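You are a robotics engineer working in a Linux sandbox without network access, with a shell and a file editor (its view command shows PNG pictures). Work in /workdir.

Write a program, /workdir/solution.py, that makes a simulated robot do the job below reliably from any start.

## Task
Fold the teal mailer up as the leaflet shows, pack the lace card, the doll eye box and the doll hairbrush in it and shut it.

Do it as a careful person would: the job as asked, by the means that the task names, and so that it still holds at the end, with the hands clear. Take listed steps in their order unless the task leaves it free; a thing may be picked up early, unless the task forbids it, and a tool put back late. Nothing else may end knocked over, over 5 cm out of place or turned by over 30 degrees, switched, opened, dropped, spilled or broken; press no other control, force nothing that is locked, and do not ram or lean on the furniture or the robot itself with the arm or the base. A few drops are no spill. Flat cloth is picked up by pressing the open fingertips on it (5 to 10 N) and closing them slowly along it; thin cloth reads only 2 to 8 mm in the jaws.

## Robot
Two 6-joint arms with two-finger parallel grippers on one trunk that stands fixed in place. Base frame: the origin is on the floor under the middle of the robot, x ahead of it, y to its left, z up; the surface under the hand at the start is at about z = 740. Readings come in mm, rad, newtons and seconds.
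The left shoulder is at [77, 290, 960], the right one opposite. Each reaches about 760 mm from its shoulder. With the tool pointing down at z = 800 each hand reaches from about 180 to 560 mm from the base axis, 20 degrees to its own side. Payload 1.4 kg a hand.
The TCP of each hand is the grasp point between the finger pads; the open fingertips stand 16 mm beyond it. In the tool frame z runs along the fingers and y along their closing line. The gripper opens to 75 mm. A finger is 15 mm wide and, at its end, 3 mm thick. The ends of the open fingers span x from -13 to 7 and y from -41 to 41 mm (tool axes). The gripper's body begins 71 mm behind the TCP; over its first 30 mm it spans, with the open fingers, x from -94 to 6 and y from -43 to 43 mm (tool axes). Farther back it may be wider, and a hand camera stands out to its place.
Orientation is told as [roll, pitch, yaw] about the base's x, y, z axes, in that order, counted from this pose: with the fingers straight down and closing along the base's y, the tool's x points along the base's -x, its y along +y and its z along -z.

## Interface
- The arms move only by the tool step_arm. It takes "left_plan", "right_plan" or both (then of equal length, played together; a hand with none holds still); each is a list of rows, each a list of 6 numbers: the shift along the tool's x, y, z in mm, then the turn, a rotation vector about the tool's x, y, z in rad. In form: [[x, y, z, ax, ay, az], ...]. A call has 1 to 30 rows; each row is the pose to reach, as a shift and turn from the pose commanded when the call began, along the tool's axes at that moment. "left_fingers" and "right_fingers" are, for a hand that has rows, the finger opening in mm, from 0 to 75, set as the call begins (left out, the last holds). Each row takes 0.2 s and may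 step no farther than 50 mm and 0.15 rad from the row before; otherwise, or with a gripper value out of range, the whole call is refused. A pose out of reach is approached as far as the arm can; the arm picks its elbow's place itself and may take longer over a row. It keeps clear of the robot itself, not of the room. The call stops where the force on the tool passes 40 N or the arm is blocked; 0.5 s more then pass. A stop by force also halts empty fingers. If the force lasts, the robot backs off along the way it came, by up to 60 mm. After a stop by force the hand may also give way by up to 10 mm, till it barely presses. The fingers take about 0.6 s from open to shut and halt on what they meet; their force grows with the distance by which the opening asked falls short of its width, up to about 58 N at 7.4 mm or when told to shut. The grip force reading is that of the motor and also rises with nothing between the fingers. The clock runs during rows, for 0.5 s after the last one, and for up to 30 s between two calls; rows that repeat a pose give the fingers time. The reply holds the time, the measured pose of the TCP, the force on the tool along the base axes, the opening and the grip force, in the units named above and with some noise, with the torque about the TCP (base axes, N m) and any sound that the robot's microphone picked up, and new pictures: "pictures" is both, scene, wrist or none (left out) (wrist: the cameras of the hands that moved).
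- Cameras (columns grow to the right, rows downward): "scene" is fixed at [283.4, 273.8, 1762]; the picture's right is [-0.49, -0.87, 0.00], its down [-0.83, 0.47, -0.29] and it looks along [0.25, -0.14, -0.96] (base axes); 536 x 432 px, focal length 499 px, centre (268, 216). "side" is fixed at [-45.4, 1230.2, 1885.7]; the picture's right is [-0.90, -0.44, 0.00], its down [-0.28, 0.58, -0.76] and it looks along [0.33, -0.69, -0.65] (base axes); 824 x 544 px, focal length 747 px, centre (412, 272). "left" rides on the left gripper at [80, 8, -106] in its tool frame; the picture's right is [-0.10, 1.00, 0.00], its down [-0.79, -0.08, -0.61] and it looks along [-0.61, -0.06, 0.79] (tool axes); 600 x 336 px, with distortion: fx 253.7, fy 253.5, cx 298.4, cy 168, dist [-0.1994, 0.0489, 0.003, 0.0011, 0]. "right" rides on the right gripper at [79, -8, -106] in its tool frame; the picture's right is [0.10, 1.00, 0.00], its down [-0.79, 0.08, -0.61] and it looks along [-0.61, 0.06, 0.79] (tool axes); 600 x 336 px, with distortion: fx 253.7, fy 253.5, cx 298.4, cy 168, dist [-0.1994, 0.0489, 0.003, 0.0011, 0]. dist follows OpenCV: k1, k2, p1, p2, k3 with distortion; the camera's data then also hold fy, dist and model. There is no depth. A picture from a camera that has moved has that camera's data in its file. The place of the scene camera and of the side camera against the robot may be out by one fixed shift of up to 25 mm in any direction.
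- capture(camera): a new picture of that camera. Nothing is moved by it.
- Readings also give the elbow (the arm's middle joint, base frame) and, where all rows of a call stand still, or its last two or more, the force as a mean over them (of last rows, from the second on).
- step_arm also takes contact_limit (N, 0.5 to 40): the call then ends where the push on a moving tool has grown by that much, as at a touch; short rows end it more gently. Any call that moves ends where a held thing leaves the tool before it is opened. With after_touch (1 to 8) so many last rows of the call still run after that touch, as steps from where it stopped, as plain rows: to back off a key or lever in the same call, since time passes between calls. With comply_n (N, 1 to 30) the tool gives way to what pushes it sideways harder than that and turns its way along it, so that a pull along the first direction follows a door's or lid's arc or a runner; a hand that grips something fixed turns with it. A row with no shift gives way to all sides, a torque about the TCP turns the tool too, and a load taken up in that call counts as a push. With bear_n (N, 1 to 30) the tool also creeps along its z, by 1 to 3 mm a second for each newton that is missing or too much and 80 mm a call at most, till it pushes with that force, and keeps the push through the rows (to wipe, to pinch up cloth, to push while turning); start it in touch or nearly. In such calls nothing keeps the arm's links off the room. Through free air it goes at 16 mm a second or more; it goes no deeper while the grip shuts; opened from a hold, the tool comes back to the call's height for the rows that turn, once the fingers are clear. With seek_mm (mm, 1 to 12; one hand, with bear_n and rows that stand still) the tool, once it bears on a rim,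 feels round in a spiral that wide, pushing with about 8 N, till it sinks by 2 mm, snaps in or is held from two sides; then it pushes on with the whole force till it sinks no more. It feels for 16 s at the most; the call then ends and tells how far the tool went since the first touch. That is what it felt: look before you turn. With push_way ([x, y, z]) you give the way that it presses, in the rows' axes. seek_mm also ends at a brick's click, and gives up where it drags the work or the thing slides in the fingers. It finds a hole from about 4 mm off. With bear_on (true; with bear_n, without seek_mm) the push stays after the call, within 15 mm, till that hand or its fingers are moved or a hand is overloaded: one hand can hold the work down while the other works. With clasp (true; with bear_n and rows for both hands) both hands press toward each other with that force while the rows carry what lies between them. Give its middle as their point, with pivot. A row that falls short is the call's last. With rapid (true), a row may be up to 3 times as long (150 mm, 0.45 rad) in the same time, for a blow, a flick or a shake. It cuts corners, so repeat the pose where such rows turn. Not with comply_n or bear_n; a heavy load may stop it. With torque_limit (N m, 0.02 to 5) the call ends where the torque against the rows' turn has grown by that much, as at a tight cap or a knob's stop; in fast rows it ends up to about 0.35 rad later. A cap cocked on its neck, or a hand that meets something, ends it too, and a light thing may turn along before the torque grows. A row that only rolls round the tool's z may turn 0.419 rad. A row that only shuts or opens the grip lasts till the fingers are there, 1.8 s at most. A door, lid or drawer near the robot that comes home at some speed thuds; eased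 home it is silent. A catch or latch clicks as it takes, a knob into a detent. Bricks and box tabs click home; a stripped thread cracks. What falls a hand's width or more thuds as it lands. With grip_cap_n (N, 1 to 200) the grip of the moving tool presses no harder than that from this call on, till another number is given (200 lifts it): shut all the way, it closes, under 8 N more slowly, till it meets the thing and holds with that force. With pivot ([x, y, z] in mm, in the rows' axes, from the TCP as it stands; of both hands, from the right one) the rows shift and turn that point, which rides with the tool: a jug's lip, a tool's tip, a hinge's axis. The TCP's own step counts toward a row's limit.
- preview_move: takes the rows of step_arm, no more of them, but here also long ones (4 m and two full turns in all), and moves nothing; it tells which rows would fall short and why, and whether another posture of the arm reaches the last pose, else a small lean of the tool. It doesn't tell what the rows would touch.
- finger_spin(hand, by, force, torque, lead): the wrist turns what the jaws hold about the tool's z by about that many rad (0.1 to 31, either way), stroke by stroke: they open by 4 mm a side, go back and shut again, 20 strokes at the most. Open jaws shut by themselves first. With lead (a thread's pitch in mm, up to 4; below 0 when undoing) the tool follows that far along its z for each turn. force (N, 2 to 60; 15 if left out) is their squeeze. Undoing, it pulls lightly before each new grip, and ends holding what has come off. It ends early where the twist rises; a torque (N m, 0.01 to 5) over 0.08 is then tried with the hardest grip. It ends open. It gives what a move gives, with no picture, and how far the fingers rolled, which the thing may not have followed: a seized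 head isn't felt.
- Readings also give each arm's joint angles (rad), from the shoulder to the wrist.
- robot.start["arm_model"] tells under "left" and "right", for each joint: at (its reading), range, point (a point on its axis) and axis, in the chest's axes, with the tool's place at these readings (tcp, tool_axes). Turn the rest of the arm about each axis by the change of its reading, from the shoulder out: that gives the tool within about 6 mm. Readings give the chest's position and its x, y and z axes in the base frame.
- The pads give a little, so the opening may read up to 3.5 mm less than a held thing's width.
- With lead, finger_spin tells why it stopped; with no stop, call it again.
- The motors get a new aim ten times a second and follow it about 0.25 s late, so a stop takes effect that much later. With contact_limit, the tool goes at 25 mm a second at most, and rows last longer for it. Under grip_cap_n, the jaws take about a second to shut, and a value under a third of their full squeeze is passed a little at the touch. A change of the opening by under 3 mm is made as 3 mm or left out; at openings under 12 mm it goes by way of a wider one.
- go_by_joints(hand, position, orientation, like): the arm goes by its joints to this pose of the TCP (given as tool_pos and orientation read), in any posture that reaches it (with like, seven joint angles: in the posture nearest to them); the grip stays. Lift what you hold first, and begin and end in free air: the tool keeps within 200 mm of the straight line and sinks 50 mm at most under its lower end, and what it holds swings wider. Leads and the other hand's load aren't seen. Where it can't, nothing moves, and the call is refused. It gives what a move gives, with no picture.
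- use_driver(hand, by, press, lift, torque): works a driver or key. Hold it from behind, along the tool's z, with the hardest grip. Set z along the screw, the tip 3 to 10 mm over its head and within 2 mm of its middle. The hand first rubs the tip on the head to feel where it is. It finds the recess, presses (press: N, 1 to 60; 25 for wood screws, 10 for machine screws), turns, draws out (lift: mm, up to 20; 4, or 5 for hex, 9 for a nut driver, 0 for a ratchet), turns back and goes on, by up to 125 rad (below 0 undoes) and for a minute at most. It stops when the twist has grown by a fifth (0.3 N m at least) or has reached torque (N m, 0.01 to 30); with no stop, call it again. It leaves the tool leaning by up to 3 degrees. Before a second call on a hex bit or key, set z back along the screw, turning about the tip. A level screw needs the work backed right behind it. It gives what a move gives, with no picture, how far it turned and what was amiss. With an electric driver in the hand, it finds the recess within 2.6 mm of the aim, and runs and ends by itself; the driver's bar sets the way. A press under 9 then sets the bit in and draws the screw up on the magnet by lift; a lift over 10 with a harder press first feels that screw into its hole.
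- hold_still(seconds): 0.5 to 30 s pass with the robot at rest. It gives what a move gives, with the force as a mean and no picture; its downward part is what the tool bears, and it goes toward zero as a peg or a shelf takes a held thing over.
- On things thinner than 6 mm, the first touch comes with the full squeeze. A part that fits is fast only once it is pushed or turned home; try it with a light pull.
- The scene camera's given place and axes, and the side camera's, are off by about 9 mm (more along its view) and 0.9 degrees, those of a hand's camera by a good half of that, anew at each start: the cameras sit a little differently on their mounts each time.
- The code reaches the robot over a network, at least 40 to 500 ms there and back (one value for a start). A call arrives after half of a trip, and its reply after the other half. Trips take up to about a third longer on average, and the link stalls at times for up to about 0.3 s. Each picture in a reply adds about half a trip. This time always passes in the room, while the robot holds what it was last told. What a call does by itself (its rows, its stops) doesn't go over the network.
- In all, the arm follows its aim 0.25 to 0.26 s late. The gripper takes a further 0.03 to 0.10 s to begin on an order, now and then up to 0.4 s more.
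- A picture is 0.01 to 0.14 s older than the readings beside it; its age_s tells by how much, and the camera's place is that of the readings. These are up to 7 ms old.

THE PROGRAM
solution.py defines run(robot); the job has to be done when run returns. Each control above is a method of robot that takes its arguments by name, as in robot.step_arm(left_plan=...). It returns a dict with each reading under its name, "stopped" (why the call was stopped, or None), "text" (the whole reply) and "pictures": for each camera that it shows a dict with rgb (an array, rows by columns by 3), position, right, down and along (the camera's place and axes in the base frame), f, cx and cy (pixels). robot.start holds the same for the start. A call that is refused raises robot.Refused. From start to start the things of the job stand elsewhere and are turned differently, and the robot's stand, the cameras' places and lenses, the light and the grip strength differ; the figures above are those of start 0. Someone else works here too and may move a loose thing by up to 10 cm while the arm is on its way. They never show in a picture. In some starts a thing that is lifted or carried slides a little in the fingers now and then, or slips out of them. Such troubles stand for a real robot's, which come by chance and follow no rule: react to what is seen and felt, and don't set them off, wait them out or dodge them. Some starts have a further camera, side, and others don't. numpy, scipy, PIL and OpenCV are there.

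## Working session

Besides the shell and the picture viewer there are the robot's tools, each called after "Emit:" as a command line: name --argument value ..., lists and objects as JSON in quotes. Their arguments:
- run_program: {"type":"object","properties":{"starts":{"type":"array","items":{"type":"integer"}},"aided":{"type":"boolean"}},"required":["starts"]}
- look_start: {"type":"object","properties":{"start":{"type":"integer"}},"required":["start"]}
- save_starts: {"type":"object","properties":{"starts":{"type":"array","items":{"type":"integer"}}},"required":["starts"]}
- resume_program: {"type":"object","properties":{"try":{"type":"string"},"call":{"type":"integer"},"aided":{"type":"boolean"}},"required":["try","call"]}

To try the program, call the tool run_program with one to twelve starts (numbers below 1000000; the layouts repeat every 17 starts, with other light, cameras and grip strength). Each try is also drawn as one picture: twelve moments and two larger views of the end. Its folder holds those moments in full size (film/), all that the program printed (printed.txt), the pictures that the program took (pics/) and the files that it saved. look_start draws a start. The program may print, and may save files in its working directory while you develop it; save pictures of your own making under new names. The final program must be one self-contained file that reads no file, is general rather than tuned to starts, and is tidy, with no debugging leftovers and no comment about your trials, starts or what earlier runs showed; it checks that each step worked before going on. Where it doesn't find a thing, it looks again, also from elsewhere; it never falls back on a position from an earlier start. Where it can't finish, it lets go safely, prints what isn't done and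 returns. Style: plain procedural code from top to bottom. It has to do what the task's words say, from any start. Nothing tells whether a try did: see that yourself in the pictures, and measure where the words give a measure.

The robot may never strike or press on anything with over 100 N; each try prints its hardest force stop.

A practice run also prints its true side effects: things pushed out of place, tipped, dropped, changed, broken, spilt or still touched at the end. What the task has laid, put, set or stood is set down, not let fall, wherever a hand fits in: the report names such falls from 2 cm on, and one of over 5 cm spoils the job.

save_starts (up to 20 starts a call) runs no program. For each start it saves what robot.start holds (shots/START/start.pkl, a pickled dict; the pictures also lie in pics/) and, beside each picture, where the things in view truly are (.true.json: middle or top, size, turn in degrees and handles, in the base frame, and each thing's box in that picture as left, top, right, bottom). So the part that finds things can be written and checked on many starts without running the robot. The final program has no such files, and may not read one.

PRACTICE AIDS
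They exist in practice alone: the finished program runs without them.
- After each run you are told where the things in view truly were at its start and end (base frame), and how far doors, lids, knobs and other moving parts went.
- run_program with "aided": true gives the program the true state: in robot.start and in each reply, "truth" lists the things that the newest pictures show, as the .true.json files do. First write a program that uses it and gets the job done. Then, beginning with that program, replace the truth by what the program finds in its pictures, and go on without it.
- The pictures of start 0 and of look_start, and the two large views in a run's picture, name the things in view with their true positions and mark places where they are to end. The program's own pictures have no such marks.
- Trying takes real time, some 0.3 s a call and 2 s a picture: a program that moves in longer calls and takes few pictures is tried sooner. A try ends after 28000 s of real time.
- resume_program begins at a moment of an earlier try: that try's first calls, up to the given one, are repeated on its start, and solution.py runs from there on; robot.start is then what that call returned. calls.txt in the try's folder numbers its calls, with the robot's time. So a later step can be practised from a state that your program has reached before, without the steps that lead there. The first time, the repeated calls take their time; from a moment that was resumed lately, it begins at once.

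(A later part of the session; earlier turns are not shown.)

```bash
cd /workdir && cat src/f_hand.py src/g_fold.py src/h_walls.py
```

```text
# ---------------------------------------------------------------- keeping clear

def make_hand_balls():
    """Balls that fill the hand (tool frame): middle, radius and the sign with which each follows the opening."""
    balls = []
    for z, back, thick in ((14, -7.5, 3.3), (6, -10, 4), (-4, -17, 5), (-15, -27, 7), (-28, -39, 11), (-44, -55, 19), (-62, -90, 20)):
        for x in np.linspace(back + thick / 2, 8 - thick / 2, 2 + int((8 - back) / max(thick, 9))):
            balls += [(x, s * thick / 2, z, thick / 2, s) for s in (-1, 1)]
    balls += [(x, y, -86, 16, 0) for x in np.linspace(-80, -8, 4) for y in np.linspace(-31, 31, 4)]
    balls += [(-44, 0, z, 32, 0) for z in (-115, -140, -166)] + [(-82, 0, -112, 16, 0)]
    balls += [(x, 0, z, 8, 0) for x, z in ((0, -120), (20, -119), (40, -118), (60, -117))] + [(88, 0, -113, 22, 0)]
    return vec(balls)


HAND_BALLS = make_hand_balls()
FINGERTIP = HAND_BALLS[:, 2] > -10
PLATFORM = (vec(-300, -430, 815), vec(150, 430, 892))


def make_panel_sides():
    """For each panel, the lines (normal, distance) around it."""
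    sides = np.zeros((len(PANELS), 8, 3))
    for number, panel in enumerate(PANELS.values()):
        hull = cv2.convexHull(panel.outline.astype(np.float32))[:, 0].astype(float)
        normals = unit(np.roll(hull, -1, 0) - hull)[:, ::-1] * (1, -1)
        sides[number] = np.c_[normals, (normals * hull).sum(1)][np.arange(8) % len(hull)]
    return sides


PANEL_SIDES = make_panel_sides()


def arm_balls(hand, q, opening):
    """The middles and radii of balls that fill a hand and its arm at these motor angles."""
    arm = S.arms[hand]
    M, axes, points = forward(arm, link_angles(arm.errors, q, 0, weight_torques(arm, q)))
    middles = apply(M, HAND_BALLS[:, :3] + np.outer(HAND_BALLS[:, 4], (0, opening / 2, 0)))
    along = unit(points[3] - points[2])
    over = np.cross(along, axes[2])
    bend = points[2] + 60 * (0.97 * over + 0.24 * along) * np.sign(np.dot(over, points[2] - points[1]) + 1e-9)
    links = [(points[4] + 25 * axes[4], 38), (points[3], 38), ((points[3] + points[4]) / 2, 36), (points[2], 50)]
    links += [(bend + t * (points[3] - bend), 36) for t in np.linspace(0, 0.8, 5)]
    links += [(points[1] + t * (points[2] - points[1]), 45) for t in (0.3, 0.55, 0.8)]
    middles = np.vstack([middles, [p for p, _ in links]])
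    return apply(base_pose(arm, arm.errors, S.stand), middles), np.r_[HAND_BALLS[:, 3], [r for _, r in links]]


def panel_gaps(poses, middles, radii):
    """The gap between each panel and each ball."""
    local = np.einsum("pji,pnj->pni", poses[:, :3, :3], middles - poses[:, None, :3, 3])
    beside = (np.einsum("pki,pni->pnk", PANEL_SIDES[..., :2], local[..., :2]) - PANEL_SIDES[:, None, :, 2]).max(2)
    return np.hypot(np.maximum(beside, 0), np.maximum(abs(local[..., 2] - CARD / 2) - CARD / 2, 0)) - radii


def box_gaps(box, middles, radii):
    return np.linalg.norm(middles - np.clip(middles, *box), axis=1) - radii


def guarded_balls(hand, aim):
    """Balls along an arm's commanded pose, as large as the robot keeps clear of its other arm."""
    M, _, points = forward(S.arms[hand], aim)
    middles = np.vstack([np.linspace(points[2], points[3], 7), np.linspace(points[3], points[4], 3)[1:],
                         np.linspace(points[5], apply(M, [-44, 0, -100]), 2)])
    return middles, np.r_[[66] * 7, [48] * 4]


def balls_gap(a, b):
    return (cdist(a[0], b[0]) - a[1][:, None] - b[1]).min()


def other(hand):
    return HANDS[1 - HANDS.index(hand)]


def surroundings(hand):
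    """A function that tells how much room a hand and its arm have at given motor angles and opening."""
    poses, mate = vec(list(panel_poses(S.mailer).values())), S.arms[other(hand)]
    mate_balls, mate_guard = arm_balls(other(hand), mate.q, mate.opening), guarded_balls(other(hand), mate.aim)

    def room(q, opening):
        middles, radii = arm_balls(hand, q, opening)
        gaps = [(middles[:, 2] - TABLE - radii).min(), panel_gaps(poses, middles, radii).min(),
                balls_gap((middles, radii), mate_balls) - 10, balls_gap(guarded_balls(hand, q), mate_guard) + 10,
                box_gaps(PLATFORM, middles[:-3], radii[:-3]).min() - 15]
        return min(gaps + [box_gaps(box, middles, radii).min() for box in S.obstacles])
    return room


def joint_line(a, b):
    count = int(np.ceil(max(abs(b - a) / vec(0.07, 0.07, 0.08, 0.12, 0.12, 0.14)))) + 1
    return list(np.linspace(a, b, count + 1)[1:])


def posture(hand, pose):
    """The motor angles for a true pose, or None where it is out of reach."""
    arm = S.arms[hand]
    heading = arm.axes[0, 2] * np.arctan2(*(apply(pose, [-44, 0, -166]) - arm.points[0])[1::-1])
    for seed in (arm.q, *[vec(heading, 0.5, 1.6, 0.6, 1.57, roll) for roll in (0, 1.5, -1.5)]):
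        q, miss = motor_angles(hand, pose, seed)
        if miss < 1:
            return q
    return None


def travel(hand, pose, fingers=None):
    """Takes a hand through free air to a true pose, by a detour where the direct way is too tight."""
    arm, room, random = S.arms[hand], surroundings(hand), np.random.default_rng(0)
    opening, end = arm.opening if fingers is None else fingers, posture(hand, pose)
    if end is None:
        raise Trouble(f"the {hand} hand cannot reach {pose[:3, 3].round()}")
    widest, ends = max(opening, arm.opening), [(arm.q, true_pose(hand)), (end, pose)]
    slack = [(q, room(q, widest)) for q, _ in ends]

    def is_clear(a, b):
        return all(room(q, widest) > min([22] + [gap - 2 + 25 * abs(q - e).max() for e, gap in slack]) for q in joint_line(a, b))

    def stop_near(q, at):
        shift = random.normal(0, 40, 3) + (UP - at[:3, 2]) * random.uniform(0, 120)
        return motor_angles(hand, frame(at[:3, :3], at[:3, 3] + shift), q)[0]

    stops, links = [arm.q, end], np.zeros((2, 2))
    links[0, 1] = is_clear(arm.q, end) * (1e-3 + np.linalg.norm(end - arm.q))
    for attempt in range(150):
        lengths, previous = dijkstra(links, directed=False, indices=0, return_predecessors=True)
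        if np.isfinite(lengths[1]):
            break
        stop = stop_near(*ends[attempt % 2])
        if attempt % 5 == 4:
            stop = stop + (motor_angles(hand, PARKED[hand], arm.q)[0] - stop) * random.uniform(0.3, 1, 6)
        if room(stop, widest) > 22:
            links = np.pad(links, (0, 1))
            for i in np.argsort([np.linalg.norm(s - stop) for s in stops])[:6].tolist() + [0, 1]:
                links[i, -1] = links[i, -1] or is_clear(stops[i], stop) * np.linalg.norm(stops[i] - stop)
            stops.append(stop)
    else:
        raise Trouble(f"the {hand} hand finds no free way to {pose[:3, 3].round()}")
    aims, at = [], 1
    while at:
        aims, at = joint_line(stops[previous[at]], stops[at]) + aims, previous[at]
    way = np.sign(end - ([arm.q] + aims)[-2])
    arm.goal, arm.push, arm.extra = pose, np.zeros(3), np.zeros(3)
    return send({hand: aims + [end + way * (FRICTION + arm.errors[12:18])] * 2}, {hand: fingers})


# ---------------------------------------------------------------- placing the fingertips

def attitude(pointing, camera_side):
    """The tool's axes for fingers that point one way, with the hand's camera (tool x) toward another."""
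    z = unit(pointing)
    x = unit(camera_side - z * np.dot(camera_side, z))
    return vec([x, np.cross(z, x), z]).T


def leaning(way, degrees):
    """Pointing down, and by so many degrees along a level way."""
    return unit(way) * np.sin(np.radians(degrees)) - UP * np.cos(np.radians(degrees))


def tip_at(R, point, tip=TIP):
    return frame(R, vec(point) - R @ tip)
# ---------------------------------------------------------------- working on the mailer

def spot(u, v, z):
    """A point given in the mailer's frame."""
    return apply(on_table(*S.mailer.place), [u, v, z])


def way(u, v, z=0.0):
    """A direction given in the mailer's frame."""
    return on_table(*S.mailer.place)[:3, :3] @ vec(u, v, z)


def bearing(degrees):
    """A level direction, counted from the mailer's u toward its v."""
    return way(np.cos(np.radians(degrees)), np.sin(np.radians(degrees)))


def aimed(heading, lean, camera):
    """The tool's axes for fingers that lean toward one bearing with the camera toward another."""
    return attitude(leaning(bearing(heading), lean), bearing(camera))


def slanted(along, across, camera):
    """The tool's axes for fingers that lean by so many degrees toward the mailer's u and v."""
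    return attitude(way(*np.tan(np.radians([along, across])), -1), bearing(camera))


def resting(R, point, opening=0.0):
    """The pose in which the middle of the fingertips is over a point and their lowest corner as high as it."""
    corners = vec([(x, y, 0) for x in (-6.8, 6.7) for y in (-opening / 2 - 3.3, opening / 2 + 3.3)]) @ R.T
    return tip_at(R, point - UP * corners[:, 2].min())


def raised(pose, shift):
    return frame(pose[:3, :3], pose[:3, 3] + shift)


def on_panel(name, angles, point):
    """Where a point of the flat blank gets to with some folds at other angles."""
    return apply(panel_poses(SimpleNamespace(place=S.mailer.place, angles={**S.mailer.angles, **angles}))[name], point)


def press_down(hand, R, point, opening=0.0, force=12.0):
    """Sets the fingertips on a point and leaves them pressing there."""
    pose = resting(R, point, opening)
    travel(hand, raised(pose, 28 * UP), opening)
    follow(hand, [raised(pose, 6 * UP)], step=8)
    follow(hand, [pose, pose], step=2, push=[0 * UP, -force * UP])


def lift_off(hand, height=28):
    pose = tip_at(S.arms[hand].goal[:3, :3], fingertip(hand))
    follow(hand, [pose, raised(pose, height * UP)], step=12)


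def drag(hand, point, R, goal, force=6.0):
    """Slides the blank to a place, under the open fingertips of one hand."""
    press_down(hand, R, point, opening=75, force=force)
    start, pose = S.mailer.place, S.arms[hand].goal
    count = int(max(np.hypot(*(goal - start)[:2]) / 8, abs(goal[2] - start[2]) / 0.03)) + 2
    moves = [on_table(*place) @ inverse(on_table(*start)) for place in np.linspace(start, goal, count)[1:]]
    along = unit(apply(moves[-1], point) - point)
    follow(hand, [pose] + [move @ pose for move in moves], step=12, push=force * (0.6 * along - UP), rest=2)
    S.mailer.place = vec(goal)
    follow(hand, [S.arms[hand].goal], push=-force * UP)
    lift_off(hand)


def panel_at(name, angle):
    """A panel's pose with its own fold at another angle."""
    return panel_poses(SimpleNamespace(place=S.mailer.place, angles={**S.mailer.angles, name: angle}))[name]


def sweep(hand, name, point, attitudes, angles, pushes, most):
    """Leads the fingertips round a crease with a point of its panel; forces are along the flat blank's axes."""
    poses = [panel_at(name, angle) for angle in angles]
    guide(hand, [tip_at(attitudes(angle), apply(M, point)) for angle, M in zip(angles, poses)], [M[:3, :3] for M in poses], pushes, most)
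    S.mailer.angles[name] = angles[-1]


def rub_up(hand, name, point, attitudes, end):
    """Raises a flap by friction: shut fingers, set down beside a point of its edge, bear on it and carry it round its crease."""
    panel, start = PANELS[name], S.mailer.angles[name]
    outward = np.cross(UP, panel.axis)
    angles = np.linspace(start, end, 2 + int((end - start) / 7))
    poses = [panel_at(name, angle) for angle in angles]
    edge, out = apply(poses[0], (*point, 0)), way(*outward)

    def at(place, angle=start):
        return resting(attitudes(angle), place + 3.3 * out - (edge[2] - TABLE) * UP)

    travel(hand, at(edge + 11 * out + 28 * UP), 0)
    follow(hand, [at(edge + 10 * out + 7 * UP)], step=10)
    firm = np.interp(angles, (0, 60, 90), (8, 8, 8) if start < 4 else (5.5, 2, 1))
    follow(hand, [at(edge + 7 * out), at(edge), at(edge)], step=2, push=[-UP, -1.5 * UP, -firm[0] * out - 1.5 * UP])
    guide(hand, [at(apply(M, (*point, 0)), angle) for angle, M in zip(angles[1:], poses[1:])], [M[:3, :3] for M in poses[1:]],
          [1.5 * UP - f * outward for f in firm[1:]], abs(panel.axis) + 2.5 * UP)
    S.mailer.angles[name] = end


def let_go(hand, shift):
    follow(hand, [raised(true_pose(hand), 0 * UP), raised(S.arms[hand].goal, shift)], step=10)


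def bear(hand, *forces):
    """Presses with one force after the other, from wherever the fingertips have got to."""
    for force in forces:
        follow(hand, [tip_at(S.arms[hand].goal[:3, :3], fingertip(hand))], step=8, push=force)


def stand_by(*hands):
    """Takes hands to where they are out of the way and their cameras see the mailer."""
    for hand in hands:
        s = SIDES[hand]
        travel(hand, tip_at(slanted(0, -25 * s, 90 * s), spot(-10, 160 * s, 190)), 75)


def turned(pose, point, rotation):
    """A pose turned about a point by a rotation vector."""
    R = turn(rotation)
    return frame(R, point - R @ point) @ pose


def pinch_poses(name, point, R, span, angles):
    """Poses of a hand with one fingertip beside a flap's edge and the other on its crease, as it tilts about that."""
    axis = way(*PANELS[name].axis)
    out = np.cross(UP, axis)
    middle = spot(*point, 0) - out * (span / 2 - 1.5)
    start = turned(resting(R, middle, span + 5), middle + out * span / 2, -axis * CARD / span)
    return [turned(start, middle - out * (span / 2 + 3) + CARD * UP, axis * np.radians(angle)) for angle in angles]


def pinch_up(hand, name, point, R, end, span):
    """Raises a flat flap: pinches it between its edge and its crease and tilts the hand. Tells whether the pinch held."""
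    poses = pinch_poses(name, point, R, span, np.r_[0, 0.3, np.linspace(6, end, 8), 0.62 * end])
    travel(hand, raised(poses[0], 28 * UP), span + 5)
    follow(hand, [raised(poses[0], 6 * UP)], step=8)
    settle(hand)
    follow(hand, poses[:2], step=2, push=[0 * UP, -15 * UP])
    follow(hand, poses[1:2], push=-15 * UP, fingers=0, rest=8, grip_cap_n=9)
    follow(hand, poses[2:-1], step=14, push=-13 * UP)
    held = S.reply[hand + "_grip_width"] > span - 14
    rep(hand,'w%s'%S.reply[hand+'_grip_width'],(hand,))
    follow(hand, poses[-1:], step=14, push=-8 * UP)
    follow(hand, poses[-1:], push=-8 * UP, fingers=75, rest=1, grip_cap_n=200)
    follow(hand, [poses[-1], raised(poses[-1], -30 * poses[-1][:3, 2])], step=12)
    S.mailer.angles[name] = (0.57 * end - 7) * held
    return held
# ---------------------------------------------------------------- the front and back walls

def crease_flaps():
    pinch_up("right", "right inner", (0, -248.2), aimed(0, 20, 180), 48, 70)
    stand_by("right")
    pinch_up("left", "front", (-133.8, 50), aimed(0, 0, 90), 42, 70)
    pinch_up("left", "left inner", (0, 248.2), aimed(0, 0, 180), 55, 70)
    pinch_up("left", "left wing", (205, 149.9), aimed(0, 28, 180), 60, 64)
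    stand_by("left")


def lift_back_wall():
    R = aimed(-75, 60, 180)
    travel("left", tip_at(R, spot(178, 165, 30)), 0)
    follow("left", [tip_at(R, spot(178, 160, 6))], step=8)
    follow("left", [tip_at(R, spot(180, 125, 5)), tip_at(R, spot(182, 98, 5))], step=6, push=way(0, -1))
    angles = (2, 4, 7, 10, 14, 18, 23, 28, 34, 40, 47, 54, 61, 68, 75, 82, 89, 96, 103)
    sweep("left", "back", (182, 96, 5), lambda a: R, angles, [(0, -1, np.interp(a, (0, 20, 100), (1.5, 2.5, 1.5))) for a in angles], (2, 2, 4))
    rep('left','lifted')
    follow("left", [tip_at(R, apply(panel_at("back", a), (182, 98, 5))) for a in range(96, 30, -8)], step=12)
    S.mailer.angles["back"] = 45


def bend_back_wall():
    def attitude_at(angle):
        return aimed(-72, np.interp(angle, (30, 45, 90, 110, 130, 150), (68, 72, 76, 76, 68, 56)), 180)

    def pose_at(angle, point):
        return tip_at(attitude_at(angle), apply(panel_at("back", angle), point))

    point = (146, 72, -6)
    follow("left", [pose_at(30, (165, 95, -5)), pose_at(32, point)], step=8)
    angles = range(40, 113, 8)
    sweep("left", "back", point, attitude_at, angles, [(0, 0, min((a - 40) / 20, 1.6)) for a in angles], (1, 2, 4))
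    sweep("left", "back", point, attitude_at, [114], (-2.5, 0, 1.8), (0.5, 1, 4)); rep('left',120)
    held = S.arms["right"].goal
    follow("right", [held, raised(held, way(-10, -25, 12)), raised(held, way(-30, -200, 30))], step=25)
    stand_by("right")
    sweep("left", "back", point, attitude_at, [122, 129, 135, 140, 144],
          [(-2.5, 0, 2), (-2.5, 0, 2.5), (-2.5, 0, 3), (-3, 0, 5), (-4, 0, 7)], (0.5, 1, 2)); rep('left',144)
    for f in (11, 13, 15): bear("left", way(-0.05 * f, 0, -f)); rep('left',f)
    S.arms["left"].extra = np.zeros(3)
    sweep("left", "back", point, attitude_at, [138, 128, 116, 104, 92], [(-2.5, 0, 3), (-2, 0, 1.3), (-1.5, 0, 1), (-1, 0, 0.5), (0, 0, 0)], (0.5, 0.5, 0.5))
    follow("left", [pose_at(65, point), raised(pose_at(65, point), way(10, 100, 0))], step=15)
    S.mailer.angles["back"] = 80


def fold_back_wall():
    press_down("right", aimed(30, 37, 275), spot(-20, 57, CARD), force=13); rep('right','holder')
    lift_back_wall(); sync('lifted',('scene','side','left'))
    bend_back_wall()


def fold_front_wall():
    def attitude_at(angle):
        return slanted(np.interp(angle, (45, 90, 148), (0, 20, 36)), -np.interp(angle, (45, 90, 148), (18, 30, 40)), 270)

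    press_down("right", aimed(70, 28, 272), spot(33, 42, CARD), force=13); rep('right','holder')
    rub_up("left", "front", (-133.8, 60), attitude_at, 88); rep('left','rubbed')
    S.arms["left"].extra = np.zeros(3)
    point = (-119, 60, -4)
    sweep("left", "front", point, attitude_at, [95, 105, 115, 125, 132, 138, 143, 148, 150], np.outer([2.5] * 4 + [3.5, 5, 8, 11, 14], UP), (1, 1, 2)); rep('left',150,('side','scene'))
    follow("left", [tip_at(attitude_at(a), apply(panel_at("front", a), point)) for a in range(135, 64, -10)], step=10)
    follow("left", [tip_at(attitude_at(65), spot(-100, 65, 95))], step=15)
    S.mailer.angles["front"] = 80
    lift_off("right")
```

```bash
cd /workdir && cat src/i_sides.py dev/harness.py dev/e13.py dev/e15.py dev/e9.py dev/e11.py mk.sh; cat runs/042_start5/printed.txt | cut -c1-330
```

```text
# ---------------------------------------------------------------- the ears and the side walls

def rolled(side, outer, bend):
    """The pose of an inner wall with the outer wall at one angle and the two creases above it bent by another in all."""
    top = np.interp(bend, (20, 40, 125, 180), (0, 8, 11, 90))
    angles = {f"{side} outer": outer, f"{side} top": top, f"{side} inner": bend - top}
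    return panel_poses(SimpleNamespace(place=S.mailer.place, angles={**S.mailer.angles, **angles}))[f"{side} inner"], angles


def side_pose(side, outer, bend, lean, opening, reach, u=-12, pitch=27):
    """The pose of a hand whose inner fingertip bears on an inner wall, reach mm from its end."""
    s, M = SIDES[side], rolled(side, outer, bend)[0]
    R = turn(way(0, -np.radians(pitch * np.interp(lean, (20, 54), (1, 0))))) @ aimed(-90 * s, lean, 180)
    if outer + bend < 46:
        point = apply(M, (u, 248.2 * s, 0)) + reach * leaning(bearing(-90 * s), 44) - 4 * UP
    else:
        point = apply(M, (u, (248.2 - reach) * s, np.interp(bend, (90, 150), (-3.5, 0))))
    return tip_at(R, point + R[:, 1] * np.sign(R[:, 1] @ way(0, s, -1)) * opening / 2)


def raising_steps(side):
    """(outer, bend, lean, opening, reach) on the way from under an inner wall to astride the upright side."""
    rest = S.mailer.angles[f"{side} inner"]
    reach = np.clip((70 * np.sin(np.radians(rest)) - 7) / np.sin(np.radians(46)), 10, 22)
    rows = [(0, rest, 54, 0), (4, rest + 4, 54, 0), (9, rest + 8, 54, 0), (15, rest + 11, 54, 0), (22, rest + 14, 54, 0), (30, 40, 54, 0),
            (38, 43, 52, 0), (46, 45, 50, 0), (54, 46, 47, 0), (62, 47, 43, 0), (70, 48, 38, 0), (77, 49, 33, 0), (84, 50, 28, 0), (90, 53, 22, 0),
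            (90, 62, 14, 0), (90, 72, 7, 0), (90, 74, 7, 18), (90, 75, 7, 36), (90, 76, 7, 54), (90, 77, 7, 70)]
    return [(*row, reach) for row in rows] + [(90, 88, 6, 70, 16), (90, 99, 5, 68, 14), (90, 110, 4, 63, 12)]


def ear_pull(hand, opening, height):
    return resting(slanted(0, -12 * SIDES[hand], 90 * SIDES[hand]), spot(0, 93.5 * SIDES[hand], height), opening)


def hold_floor(hand):
    """Presses the floor down, out of the way of the other hand at work on its own side."""
    if hand == "left":
        press_down(hand, aimed(-40, 17, 171), spot(-19, 27, CARD))
    else:
        press_down(hand, aimed(45, 20, 194), spot(-8, -29, CARD))


EAR_SLANTS = {"front": vec([(25, -44, 88), (32, -46, 135), (-12, -36, 97)]), "back": vec([(-14, -52, 178), (10, -44, 214), (35, -42, 248)])}


def fold_ear(side, wall):
    s, name = SIDES[side], f"{side} {wall} ear"
    point = (73.5 if wall == "back" else -73.5, s * 136.5, -4)

    def attitude_at(angle):
        return slanted(*[np.interp(angle, (10, 85, 165), column) for column in (EAR_SLANTS[wall] * (1, s, s)).T])

    def pose_at(angle):
        return tip_at(attitude_at(angle), apply(panel_at(name, angle), point) + UP * np.interp(angle, (-45, -10), (8, 0)))

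    travel(side, raised(pose_at(-50), 22 * UP), 0)
    follow(side, [pose_at(-40), pose_at(-22)], step=8)
    angles = (-8, 4, 16, 30, 48, 68, 90, 110, 128, 144, 156, 165)
    sweep(side, name, point, attitude_at, angles[:4], [(0, 0, np.interp(a, (0, 100, 165), (0.6, 1, 2.4))) for a in angles[:4]], (1, 1, 2.5))
    rep(side,name,('scene','side'))
    sweep(side, name, point, attitude_at, angles[4:], [(0, 0, np.interp(a, (0, 100, 165), (0.6, 1, 2.4))) for a in angles[4:]], (1, 1, 2.5))
    rep(side,name,('scene','side'))
    follow(side, [pose_at(a) for a in (150, 130, 110, 90, 70)], step=12)
    S.mailer.angles[name] = 88


def lead_side(side, steps, push, most):
    for outer, bend, lean, opening, reach in steps:
        guide(side, [side_pose(side, outer, bend, lean, opening, reach)], rolled(side, outer, bend)[0][:3, :3], push, most, fingers=opening)
        S.mailer.angles.update(rolled(side, outer, bend)[1])


def raise_side(side):
    steps = raising_steps(side)
    first = side_pose(side, *steps[0])
    start = tip_at(first[:3, :3], spot(-12, 262 * SIDES[side], 5))
    travel(side, raised(start, 28 * UP), 0)
    follow(side, [start, first], step=6)
    lead_side(side, steps[1:], (0, 0, 1.7), (1, 3, 3))


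def pull_walls_up(hand):
    """Presses on the top edges of both ears of the hand's own side and draws them together, which stands their walls up."""
    travel(hand, ear_pull(hand, 75, 100), 75)
    follow(hand, [ear_pull(hand, 75, 79)], step=8)
    follow(hand, [ear_pull(hand, 75, 73)] * 2, step=3, push=[0 * UP, -3 * UP])
    for opening, height in ((67, 71), (59, 69), (51, 67), (44, 65), (37, 63), (31, 61), (31, 61)):
        guide(hand, [ear_pull(hand, opening, height)], np.eye(3), -5 * UP, (3, 3, 0), fingers=opening)
    rep(hand,'pulled',('scene','side'))
    S.mailer.angles.update(front=86, back=86)


PALM = vec(8, 0, -68)


def astride(side, v, z):
    return tip_at(slanted(33, 0, 180), spot(14, v * SIDES[side], z))


def latch_side(side):
    """Closes the fingers on a side's two walls and presses its top down with the palm. Tells whether the tabs clicked."""
    arm = S.arms[side]
    for step in ((90, 120, 3, 57, 12, -4, 29), (90, 130, 2, 51, 12, 4, 31), (90, 140, 1, 45, 12, 12, 33)):
        guide(side, [side_pose(side, *step)], rolled(side, *step[:2])[0][:3, :3], (0, 0, 1.5), (2, 3, 4), fingers=step[3])
    guide(side, [astride(side, 79, 30), astride(side, 81, 25)], np.eye(3), -UP, (2, 2, 3))
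    rep(side,'astride',('side','scene'))
    follow(side, [astride(side, 94, 20)], step=3, fingers=9.8, rest=10, push=-2 * UP, grip_cap_n=25)
    arm.contact, clicks = PALM, 0
    for force in (10, 16, 20, 23, 26):
        clicks += follow(side, [astride(side, 94.5, max(fingertip(side)[2] - TABLE, 11))], push=-force * UP, rest=2)["text"].count("click")
        rep(side,f'{force} w{S.reply[side+"_grip_width"]}',('side','scene'))
        if clicks >= 2:
            break
    follow(side, [astride(side, 94.5, 14)], grip_cap_n=200)
    arm.contact = TIP
    follow(side, [astride(side, 94.5, 16)], fingers=26)
    follow(side, [astride(side, 94.5, 16), raised(astride(side, 94.5, 92), way(-36, 0))], step=12)
    S.mailer.angles.update(rolled(side, 90, 180)[1])
    return clicks >= 2
# ---- development harness (not part of the final program)
import pickle, os, time, json
np.set_printoptions(precision=1, suppress=True, linewidth=200)
LOG=[]; NCALL=[0]; TRUTH={}
_call=call
def call(name,**a):
    r=_call(name,**a); NCALL[0]+=1
    for t in r.get('truth',[]): TRUTH[t['name'].replace('teal mailer ','')]=dict(t,n=NCALL[0])
    if r.get('stopped'): print('STOPPED',NCALL[0],r['stopped'])
    for l in r['text'].split('\n'):
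        if 'out of reach' in l: print('  REACH',NCALL[0],l[:6],l[55:200])
        if any(w in l.lower() for w in('sound','click','thud','heard')): print('  SOUND',NCALL[0],l)
    LOG.append(dict(n=NCALL[0],name=name,r={k:v for k,v in r.items() if k!='pictures'},true={h:true_pose(h) for h in HANDS},q={h:S.arms[h].q.copy() for h in HANDS},aim={h:S.arms[h].aim.copy() for h in HANDS},goal={h:getattr(S.arms[h],'goal',None) for h in HANDS}))
    return r
_take=take_view; VIEWS=[]
def take_view(name):
    v=_take(name); v.n=NCALL[0]; v.truth={k:t for k,t in TRUTH.items() if t['n']==NCALL[0]}
    import copy
    w=copy.copy(v); del w.teal,w.bright; w.mailer=copy.deepcopy(getattr(S,'mailer',None)); w.hands={h:true_pose(h) for h in HANDS}; w.qs={h:S.arms[h].q.copy() for h in HANDS}; w.openings={h:S.reply[h+'_grip_width'] for h in HANDS}; VIEWS.append(w); return v
def checkpoint(name):
    call('hold_still',seconds=0.5)
    d={k:v for k,v in vars(S).items() if k!='robot'}
    pickle.dump((d,NCALL[0]),open(f'ck_{name}.pkl','wb')); print('CHECKPOINT',name,'call',NCALL[0],'t',S.reply['time_s'])
def restore(robot,run,name):
    import glob
    d,n=pickle.load(open(glob.glob(f'/workdir/runs/{run:03d}_*/ck_{name}.pkl')[0],'rb')); vars(S).update(d); S.robot=robot; NCALL[0]=n
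    for a in S.arms.values(): a.push=getattr(a,'push',np.zeros(3)); a.extra=getattr(a,'extra',np.zeros(3)); a.contact=getattr(a,'contact',TIP)
    if abs(robot.start['time_s']-S.reply['time_s'])>.3: print('TIME MISMATCH',robot.start['time_s'],S.reply['time_s'])
    print('resumed; off by',[np.abs(vec(robot.start[h+'_tool_pos'])-S.reply[h+'_tool_pos']).max().round(2) for h in HANDS])
def angles(cams=('scene',),only=None):
    n0=NCALL[0]
    for c in cams: take_view(c)
    m=TRUTH.get('teal mailer',{})
    return f"[{NCALL[0]}] {m.get('centre')} {m.get('yaw')} tilt {m.get('tilt')} "+' '.join(f"{k}={t['now']:.0f}" for k,t in sorted(TRUTH.items()) if 'now' in t and t['n']>n0 and abs(t['now'])>.5)
def dump(): pickle.dump(dict(log=LOG,views=VIEWS,S={k:v for k,v in vars(S).items() if k!='robot'}),open('log.pkl','wb'))
def run(robot):
    t=time.time()
    try: main(robot)
    finally: dump(); print('real',round(time.time()-t),'cpu',round(time.process_time()))
def tname(k): return k.replace(' wall top',' top').replace(' wall','').replace('lid wing','wing').replace('tuck flap','tuck')
def note(label,cams=('scene',)):
    n0=NCALL[0]; views=[take_view(c) for c in cams]
    m=TRUTH.get('teal mailer',{}); A={tname(k):t['now'] for k,t in TRUTH.items() if 'now' in t and t['n']>n0}
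    short=lambda k:''.join(w[0].upper() for w in k.split()[:-1])+k.split()[-1]
    print(f"{label} [{NCALL[0]}] {m.get('centre')} {m.get('yaw',0)+90:.0f} t{m.get('tilt')}",' '.join(f"{short(k)}={a:.0f}" for k,a in sorted(A.items()) if abs(a)>1.5),'F',*[np.round(S.reply[h+'_contact_force']).astype(int) for h in HANDS])
    return views
def sync(label,cams=('scene','left','right'),shift=4):
    views=note(label,cams)
    S.mailer.angles.update({tname(k):t['now'] for k,t in TRUTH.items() if 'now' in t and tname(k) in FOLDS})
    m=TRUTH['teal mailer']; S.mailer.place=vec(m['centre'][0]-2.5,m['centre'][1]+4,np.radians(m['yaw']+90))
    good,sd=fit_mailer([v for v in views if v.name in HANDS],1.5,{},(8,4,3))
    print('   fit',S.mailer.place[:2],round(np.degrees(S.mailer.place[2]),1),int(sum(good.values())),sd[:2])
def here(h): return apply(inverse(on_table(*S.mailer.place)),fingertip(h))
def rep(h,s,c=('side',)): note(f'{s} push {S.arms[h].push} x {S.arms[h].extra} tip {here(h)} lag {apply(S.arms[h].goal,TIP)-fingertip(h)}',c)
def main(robot):
    restore(robot,36,'pulled'); h='left'
    def R(label):
        take_view('side'); o,t,i=[TRUTH[f'left {k}']['now'] for k in('outer wall','wall top','inner wall')]; a=np.radians([o,o+t,o+t+i])
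        print(label,'w',S.reply["left_grip_width"],'g',S.reply["left_grip_force"],o,t,i,'tab v %.1f z %.1f'%(98+np.cos(a)@[73,7,73.8],1.4+np.sin(a)@[73,7,73.8]),'tip',here(h),'F',S.reply['left_contact_force'],TRUTH['teal mailer']['centre'])
    for st,u,p in zip(CLOSING_STEPS[:3],(-4,4,12),(28,29,31)):
        guide(h,[side_pose(h,*st,u,p)],rolled(h,*st[:2])[0][:3,:3],(0,0,1.5),(2,3,4),fingers=st[3])
    def at(v,z,u=14): return tip_at(slanted(31,0,180),spot(u,v,z))
    guide(h,[at(79,30),at(81,25)],np.eye(3),(0,0,-1),(2,2,3))
    follow(h,[at(94,19)],step=3,fingers=9.8,rest=10,grip_cap_n=25,push=-2*UP); R('shut')
    checkpoint('shut')
    S.arms[h].contact=vec(8,0,-68)
    for f in (8,14,18,22,25,27):
        follow(h,[at(94.5,fingertip(h)[2]-TABLE,12)],push=-f*UP); R(f)
    checkpoint('pressed')
    follow(h,[S.arms[h].goal],fingers=30,rest=3,push=-25*UP); R('open')
    bear(h,-15*UP,0*UP); R('unloaded')
def main(robot):
    restore(robot,36,'raised')
    pull_walls_up('right'); print(latch_side('left'))
    lift_off('right',40); stand_by('left','right'); sync('left side'); checkpoint('left side')
    hold_floor('left'); raise_side('right'); rep('right','raised',('side','scene')); checkpoint('raised')
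    print(latch_side('right')); lift_off('left',90); stand_by('left','right'); sync('sides'); checkpoint('sides')
def main(robot):
    restore(robot,12,'placed')
    crease_flaps(); sync('creased'); checkpoint('creased')
    fold_back_wall(); stand_by('left','right'); sync('back')
    checkpoint('back')
    drag('left',spot(-12,0,CARD),aimed(0,10,90),vec(382,100,0),12); stand_by('left','right'); sync('dragged')
    checkpoint('dragged')
    fold_front_wall(); stand_by('left','right'); sync('front')
    checkpoint('front')
def main(robot):
    restore(robot,32,'front')
    hold_floor('left'); rep('left','holder')
    fold_ear('right','front'); fold_ear('right','back'); lift_off('left'); stand_by('right','left'); sync('right ears'); checkpoint('rears')
    hold_floor('right'); rep('right','holder')
    fold_ear('left','front'); fold_ear('left','back'); lift_off('right'); stand_by('left','right'); sync('left ears'); checkpoint('ears')
#!/bin/bash
cd /workdir; cat src/*.py dev/harness.py "$@" > solution.py; python3 -m py_compile solution.py
resumed; off by [np.float64(0.0), np.float64(0.1)]
pulled push [ 0.7  1.1 -5. ] x [0.8 1.3 0. ] tip [ -0.2 -94.5  65.7] lag [ 0.2  1.  -3.3] [431] [378.0, 89.0, 741.0] 1 t0 front=82 LBear=90 LFear=90 Linner=105 Louter=90 Ltop=10 RBear=84 RFear=83 F [1 1 3] [ 3  1 10]
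astride push [ 1.2  0.5 -1.8] x [ 1.3  0.7 -1.1] tip [14.8 78.7 26.9] lag [-0.8  2.3 -1.9] [438] [379.0, 89.0, 741.0] 1 t0 back=81 front=82 LBear=90 LFear=90 Linner=132 Louter=90 Ltop=14 RBear=84 RFear=84 F [ 0 -1  4] [ 1 -1  9]
STOPPED 440 stopped in row 6 (left hand): the held thing left the tool; the commanded pose is now the measured one
10 w9.9 push [ -0.  -0. -10.] x [ 1.3  0.7 -1.1] tip [15.7 95.  20.5] lag [-1.7 -0.5  0.3] [442] [379.0, 89.0, 742.0] 1 t0 back=82 LBear=90 LFear=90 Linner=120 Louter=90 Ltop=59 RBear=83 RFear=82 F [0 0 1] [-1 -1  1]
16 w9.9 push [ -0.  -0. -16.] x [ 1.3  0.7 -1.1] tip [ 6.5 97.8 14.6] lag [ 7.6 -3.1  5.8] [445] [375.0, 91.0, 741.0] 2 t0 back=82 LBear=90 LFear=90 Linner=120 Louter=90 Ltop=59 RBear=82 RFear=81 F [3 0 7] [0 0 0]
20 w9.6 push [ -0.  -0. -20.] x [ 1.3  0.7 -1.1] tip [ 6.3 98.5 12.3] lag [ 7.8 -3.8  2.3] [448] [375.0, 91.0, 741.0] 2 t0 back=82 LBear=90 LFear=90 Linner=117 Louter=90 Ltop=63 RBear=82 RFear=81 F [-5  0 26] [1 0 0]
23 w9.8 push [ -0.  -0. -23.] x [ 1.3  0.7 -1.1] tip [ 4.2 98.4  9.1] lag [ 9.9 -3.7  3.2] [451] [375.0, 91.0, 741.0] 2 t0 back=83 LBear=90 LFear=90 Linner=114 Louter=90 Ltop=66 RBear=82 RFear=81 F [-4  2 28] [ 0 -1  0]
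26 w9.6 push [ -0.  -0. -26.] x [ 1.3  0.7 -1.1] tip [  1.6 100.4   6.9] lag [12.6 -5.7  4.1] [454] [375.0, 91.0, 741.0] 2 t0 back=83 LBear=90 LFear=90 Linner=111 Louter=90 Ltop=69 RBear=82 RFear=81 F [-2 -1 31] [ 0  0 -1]
False
left side [463] [357.0, 106.0, 741.0] 8 t0 LBear=86 LFear=87 Linner=75 Louter=51 Ltop=36 Lwing=20 RBear=74 RFear=81 F [-3 -2 -2] [4 2 1]
   fit [353.3 109.5] 8.5 233 [0.6 0.6]
CHECKPOINT left side call 464 t 727.4
raised push [-0.1 -0.9  0.1] x [-0.2  0.7 -1.3] tip [-10.8 -72.6  64.4] lag [-0.3  0.4 -1.4] [493] [357.0, 106.0, 741.0] 8 t0 back=82 front=81 LBear=87 LFear=90 Linner=80 Louter=51 RBear=89 RFear=89 Rinner=99 Router=87 Rtop=11 F [ 0  0 16] [-2 -3  1]
CHECKPOINT raised call 494 t 772.2
astride push [ 1.2  0.3 -2.1] x [ 1.3  0.  -1.2] tip [ 13.7 -77.4  26.2] lag [ 0.8 -3.5 -1.2] [501] [357.0, 106.0, 741.0] 8 t0 back=82 front=81 LBear=87 LFear=90 Linner=80 Louter=51 RBear=90 RFear=90 Rinner=131 Router=90 Rtop=15 F [-1  0 16] [-2  0  5]
STOPPED 503 stopped in row 6 (right hand): the held thing left the tool; the commanded pose is now the measured one
10 w9.8 push [ -0.  -0. -10.] x [ 1.3  0.  -1.2] tip [ 14.3 -92.8  19.4] lag [-0.  -1.8  2.9] [505] [357.0, 106.0, 741.0] 8 t0 back=82 front=82 LBear=87 LFear=90 Linner=80 Louter=51 RBear=90 RFear=90 Rinner=120 Router=90 Rtop=58 F [-1  0  5] [0 0 0]
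16 w9.6 push [ -0.  -0. -16.] x [ 1.3  0.  -1.2] tip [ 11.8 -95.1  14.1] lag [2.1 1.  5.4] [508] [357.0, 106.0, 741.0] 8 t0 back=82 front=82 LBear=87 LFear=90 Linner=80 Louter=51 RBear=90 RFear=90 Rinner=120 Router=90 Rtop=59 F [-1  0  2] [ 1  3 10]
20 w9.6 push [ -0.  -0. -20.] x [ 1.3  0.  -1.2] tip [ 10.2 -95.2  11.9] lag [3.6 1.3 2.2] [511] [357.0, 106.0, 741.0] 8 t0 back=82 front=82 LBear=87 LFear=90 Linner=80 Louter=51 RBear=90 RFear=90 Rinner=117 Router=90 Rtop=63 F [0 0 1] [-3 -2 21]
23 w9.3 push [ -0.  -0. -23.] x [ 1.3  0.  -1.2] tip [  8.2 -96.3   9.8] lag [5.5 2.7 2.1] [514] [357.0, 106.0, 741.0] 8 t0 back=83 front=83 LBear=87 LFear=90 Linner=79 Louter=51 RBear=90 RFear=90 Rinner=114 Router=90 Rtop=66 F [0 0 1] [-1  0 26]
26 w9.3 push [ -0.  -0. -26.] x [ 1.3  0.  -1.2] tip [  7.3 -97.1   6.2] lag [6.2 3.6 4.8] [517] [357.0, 106.0, 741.0] 8 t0 back=83 front=83 LBear=87 LFear=90 Linner=79 Louter=51 RBear=90 RFear=90 Rinner=111 Router=90 Rtop=69 F [0 0 1] [-2 -2 27]
False
sides [526] [352.0, 101.0, 741.0] 4 t0 LFear=90 Linner=76 Louter=50 Ltop=38 Lwing=20 RBear=86 RFear=86 Rinner=73 Router=51 Rtop=38 F [2 0 1] [ 0  0 -2]
   fit [348.  104.3] 4.0 324 [0.5 0.5]
CHECKPOINT sides call 527 t 812.2
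real 96 cpu 2
```

```bash
cd /workdir && cat runs/041_start5/printed.txt | cut -c1-250; echo; cat runs/040_start5/printed.txt | cut -c1-250; echo; cat runs/036_start5/printed.txt | cut -c1-300
```

```text
resumed; off by [np.float64(0.1), np.float64(0.2)]
shut w 10.7 g 5.2 90.4 55.9 121.7 tab v 89.1 z 4.5 tip [15.3 94.7 19.5] F [-0.3, 0.7, 2.4] [379.0, 89.0, 741.0]
CHECKPOINT shut call 442 t 700.9
8 w 10.1 g 2.0 90.3 58.4 120.1 tab v 90.1 z 4.3 tip [13.  95.7 19.2] F [2.7, -1.0, 1.1] [377.0, 90.0, 741.0]
14 w 9.9 g 2.1 90.3 59.4 119.5 tab v 90.5 z 4.1 tip [ 9.4 95.9 13.3] F [1.2, 0.8, 8.8] [377.0, 90.0, 741.0]
STOPPED 447 stopped in row 2 (left hand): the held thing left the tool; the commanded pose is now the measured one
18 w 9.8 g 1.0 89.7 79.4 100.5 tab v 91.0 z 1.9 tip [12.2 96.  13.3] F [-0.5, 0.6, 4.6] [378.0, 90.0, 741.0]
  SOUND 449 heard: click, click
22 w 9.8 g 0.3 89.7 82.0 98.3 tab v 91.5 z 1.6 tip [ 8.7 97.4  9.5] F [-2.2, 0.7, 22.6] [377.0, 90.0, 741.0]
25 w 9.8 g 0.1 89.6 91.0 89.4 tab v 91.5 z 0.5 tip [ 5.2 99.2  4.3] F [0.2, -0.4, 27.1] [377.0, 90.0, 742.0]
27 w 9.8 g 1.1 89.6 91.2 89.2 tab v 91.5 z 0.5 tip [ 7.5 98.9  4.8] F [-6.0, 1.5, 34.5] [378.0, 90.0, 742.0]
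CHECKPOINT pressed call 455 t 710.6
open w 29.4 g 0.1 89.6 91.1 88.3 tab v 90.2 z 0.5 tip [ 6.2 90.1  3.7] F [-0.8, -3.3, 31.2] [377.0, 90.0, 742.0]
unloaded w 29.8 g 0.4 89.6 91.1 88.3 tab v 90.2 z 0.5 tip [11.9 87.7 12.4] F [-2.9, -0.4, -1.7] [379.0, 91.0, 742.0]
real 25 cpu 1

resumed; off by [np.float64(0.1), np.float64(0.2)]
open w29.4 g0.0 push [ -0.  -0. -28.] x [ 1.1  0.8 -0.5] tip [ 8.8 91.3  9.6] lag [ 0.8  6.2 -0.3] [457] [377.0, 92.0, 742.0] 1 t0 back=85 LBear=90 LFear=90 Linner=109 Louter=90 Ltop=70 RBear=69 RFear=73 F [ 2 -6 24] [1 0 1]
unloaded w30.1 g1.1 push [0. 0. 0.] x [ 1.1  0.8 -0.5] tip [12.6 89.3 12.9] lag [ 0.3  1.7 -1.5] [460] [377.0, 92.0, 741.0] 1 t0 back=85 LBear=90 LFear=90 Linner=99 Louter=90 Ltop=64 RBear=69 RFear=73 F [-3  0  4] [0 0 1]
up w30.1 g0.1 push [0. 0. 0.] x [ 1.1  0.8 -0.5] tip [10.8 91.7 39.5] lag [ 2.1 -0.6  1.9] [462] [376.0, 97.0, 755.0] 1 t7 back=83 LBear=89 LFear=89 Linner=105 Louter=89 Ltop=56 RBear=72 RFear=74 Router=6 F [-1  1 -3] [-1 -1  1]
end [469] [365.0, 102.0, 741.0] 4 t0 LBear=86 LFear=86 Linner=76 Louter=51 Ltop=36 Lwing=20 RBear=67 RFear=70 F [-3 -1 -2] [ 0  2 -2]
   fit [361.1 105.4] 4.0 290 [0.5 0.5]
CHECKPOINT left side call 470 t 734.4
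real 16 cpu 1

resumed; off by [np.float64(0.2), np.float64(0.2)]
raised push [ 0.6  0.8 -1.8] x [ 0.4  0.3 -0.2] tip [-10.9  78.4  60.7] lag [ 0.  -6.2  2.2] [417] [378.0, 89.0, 741.0] 1 t0 back=71 front=74 LBear=92 LFear=92 Linner=103 Louter=91 Ltop=11 Lwing=27 RBear=85 RFear=86 F [-2  2  3] [-1  0 14]
CHECKPOINT raised call 419 t 674.6
on ears push [-0. -0. -4.] x [0. 0. 0.] tip [  0.1 -92.2  74.2] lag [-0.1 -1.8 -0.8] [425] [378.0, 89.0, 741.0] 1 t0 front=74 LBear=92 LFear=92 Linner=104 Louter=91 Ltop=11 RBear=85 RFear=85 F [0 1 2] [0 0 7]
pulled push [-0. -0. -7.] x [0. 0. 0.] tip [ -1.2 -99.9  63.4] lag [ 1.1  5.9 -1. ] [433] [378.0, 89.0, 741.0] 1 t0 front=85 LBear=90 LFear=90 Linner=105 Louter=90 Ltop=10 RBear=75 RFear=76 F [-1  1  3] [ 2  0 11]
CHECKPOINT pulled call 434 t 691.2
120 w57.3 g0.5 push [ 0.4  1.1 -2.6] x [ 0.2  0.7 -0.9] tip [-12.2  80.4  50.6] lag [ 1.1 -7.2  2.9] [437] [378.0, 89.0, 741.0] 1 t0 front=85 LBear=89 LFear=90 Linner=118 Louter=88 Ltop=10 RBear=75 RFear=76 F [1 0 4] [ 2  1 11]
130 w51.2 g0.3 push [ 0.2  0.8 -2. ] x [ 0.2  0.6 -1.3] tip [-13.7  78.1  42.4] lag [ 2.1 -3.   2.4] [440] [378.0, 89.0, 741.0] 1 t0 front=85 LBear=89 LFear=89 Linner=125 Louter=87 Ltop=9 RBear=75 RFear=76 F [0 1 4] [ 2 -1 12]
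140 w45.3 g0.0 push [ 0.2  0.9 -1.5] x [ 0.2  0.7 -1.6] tip [-13.9  81.3  35. ] lag [ 2.2 -3.4  1.6] [443] [378.0, 89.0, 741.0] 1 t0 front=85 LBear=89 LFear=89 Linner=134 Louter=89 Ltop=8 RBear=74 RFear=76 F [ 1 -1  3] [ 3  0 12]
150 w38.2 g0.5 push [ 0.2  0.8 -1.3] x [ 0.3  0.9 -1.8] tip [-13.2  84.4  29. ] lag [ 1.3 -2.8  0.5] [446] [378.0, 90.0, 741.0] 1 t0 front=85 LBear=90 LFear=90 Linner=139 Louter=90 Ltop=10 RBear=74 RFear=75 F [ 1 -2  3] [ 1  1 11]
STOPPED 447 stopped in row 1 (left hand): the held thing left the tool; the commanded pose is now the measured one
160 w28.8 g2.0 push [ 0.3  0.8 -1.2] x [ 0.8  1.8 -1.6] tip [-13.5  85.9  26.4] lag [ 1.5 -0.2 -2.8] [449] [378.0, 90.0, 741.0] 1 t0 front=85 LBear=90 LFear=90 Linner=134 Louter=90 Ltop=24 RBear=73 RFear=74 F [ 0 -1  1] [0 0 4]
STOPPED 450 stopped in row 1 (left hand): the held thing left the tool; the commanded pose is now the measured one
170 w19.4 g3.0 push [ 0.7  1.1 -2. ] x [ 1.   2.9 -1.5] tip [-11.7  89.6  23. ] lag [-0.3  0.1 -3.9] [452] [379.0, 89.0, 741.0] 1 t0 front=85 LBear=90 LFear=90 Linner=127 Louter=90 Ltop=42 RBear=73 RFear=74 F [-1  0  0] [-1  0  1]
w8.6 g18.0 push [0. 0. 0.] x [ 1.   2.9 -1.5] tip [-11.3  94.7  20.9] lag [-0.6 -4.9 -1.9] [455] [379.0, 88.0, 741.0] 1 t0 front=85 LBear=90 LFear=90 Linner=121 Louter=90 Ltop=58 RBear=73 RFear=75 F [-2  0  3] [ 0 -1  0]
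CHECKPOINT rolled call 456 t 704.2
real 55 cpu 1
```

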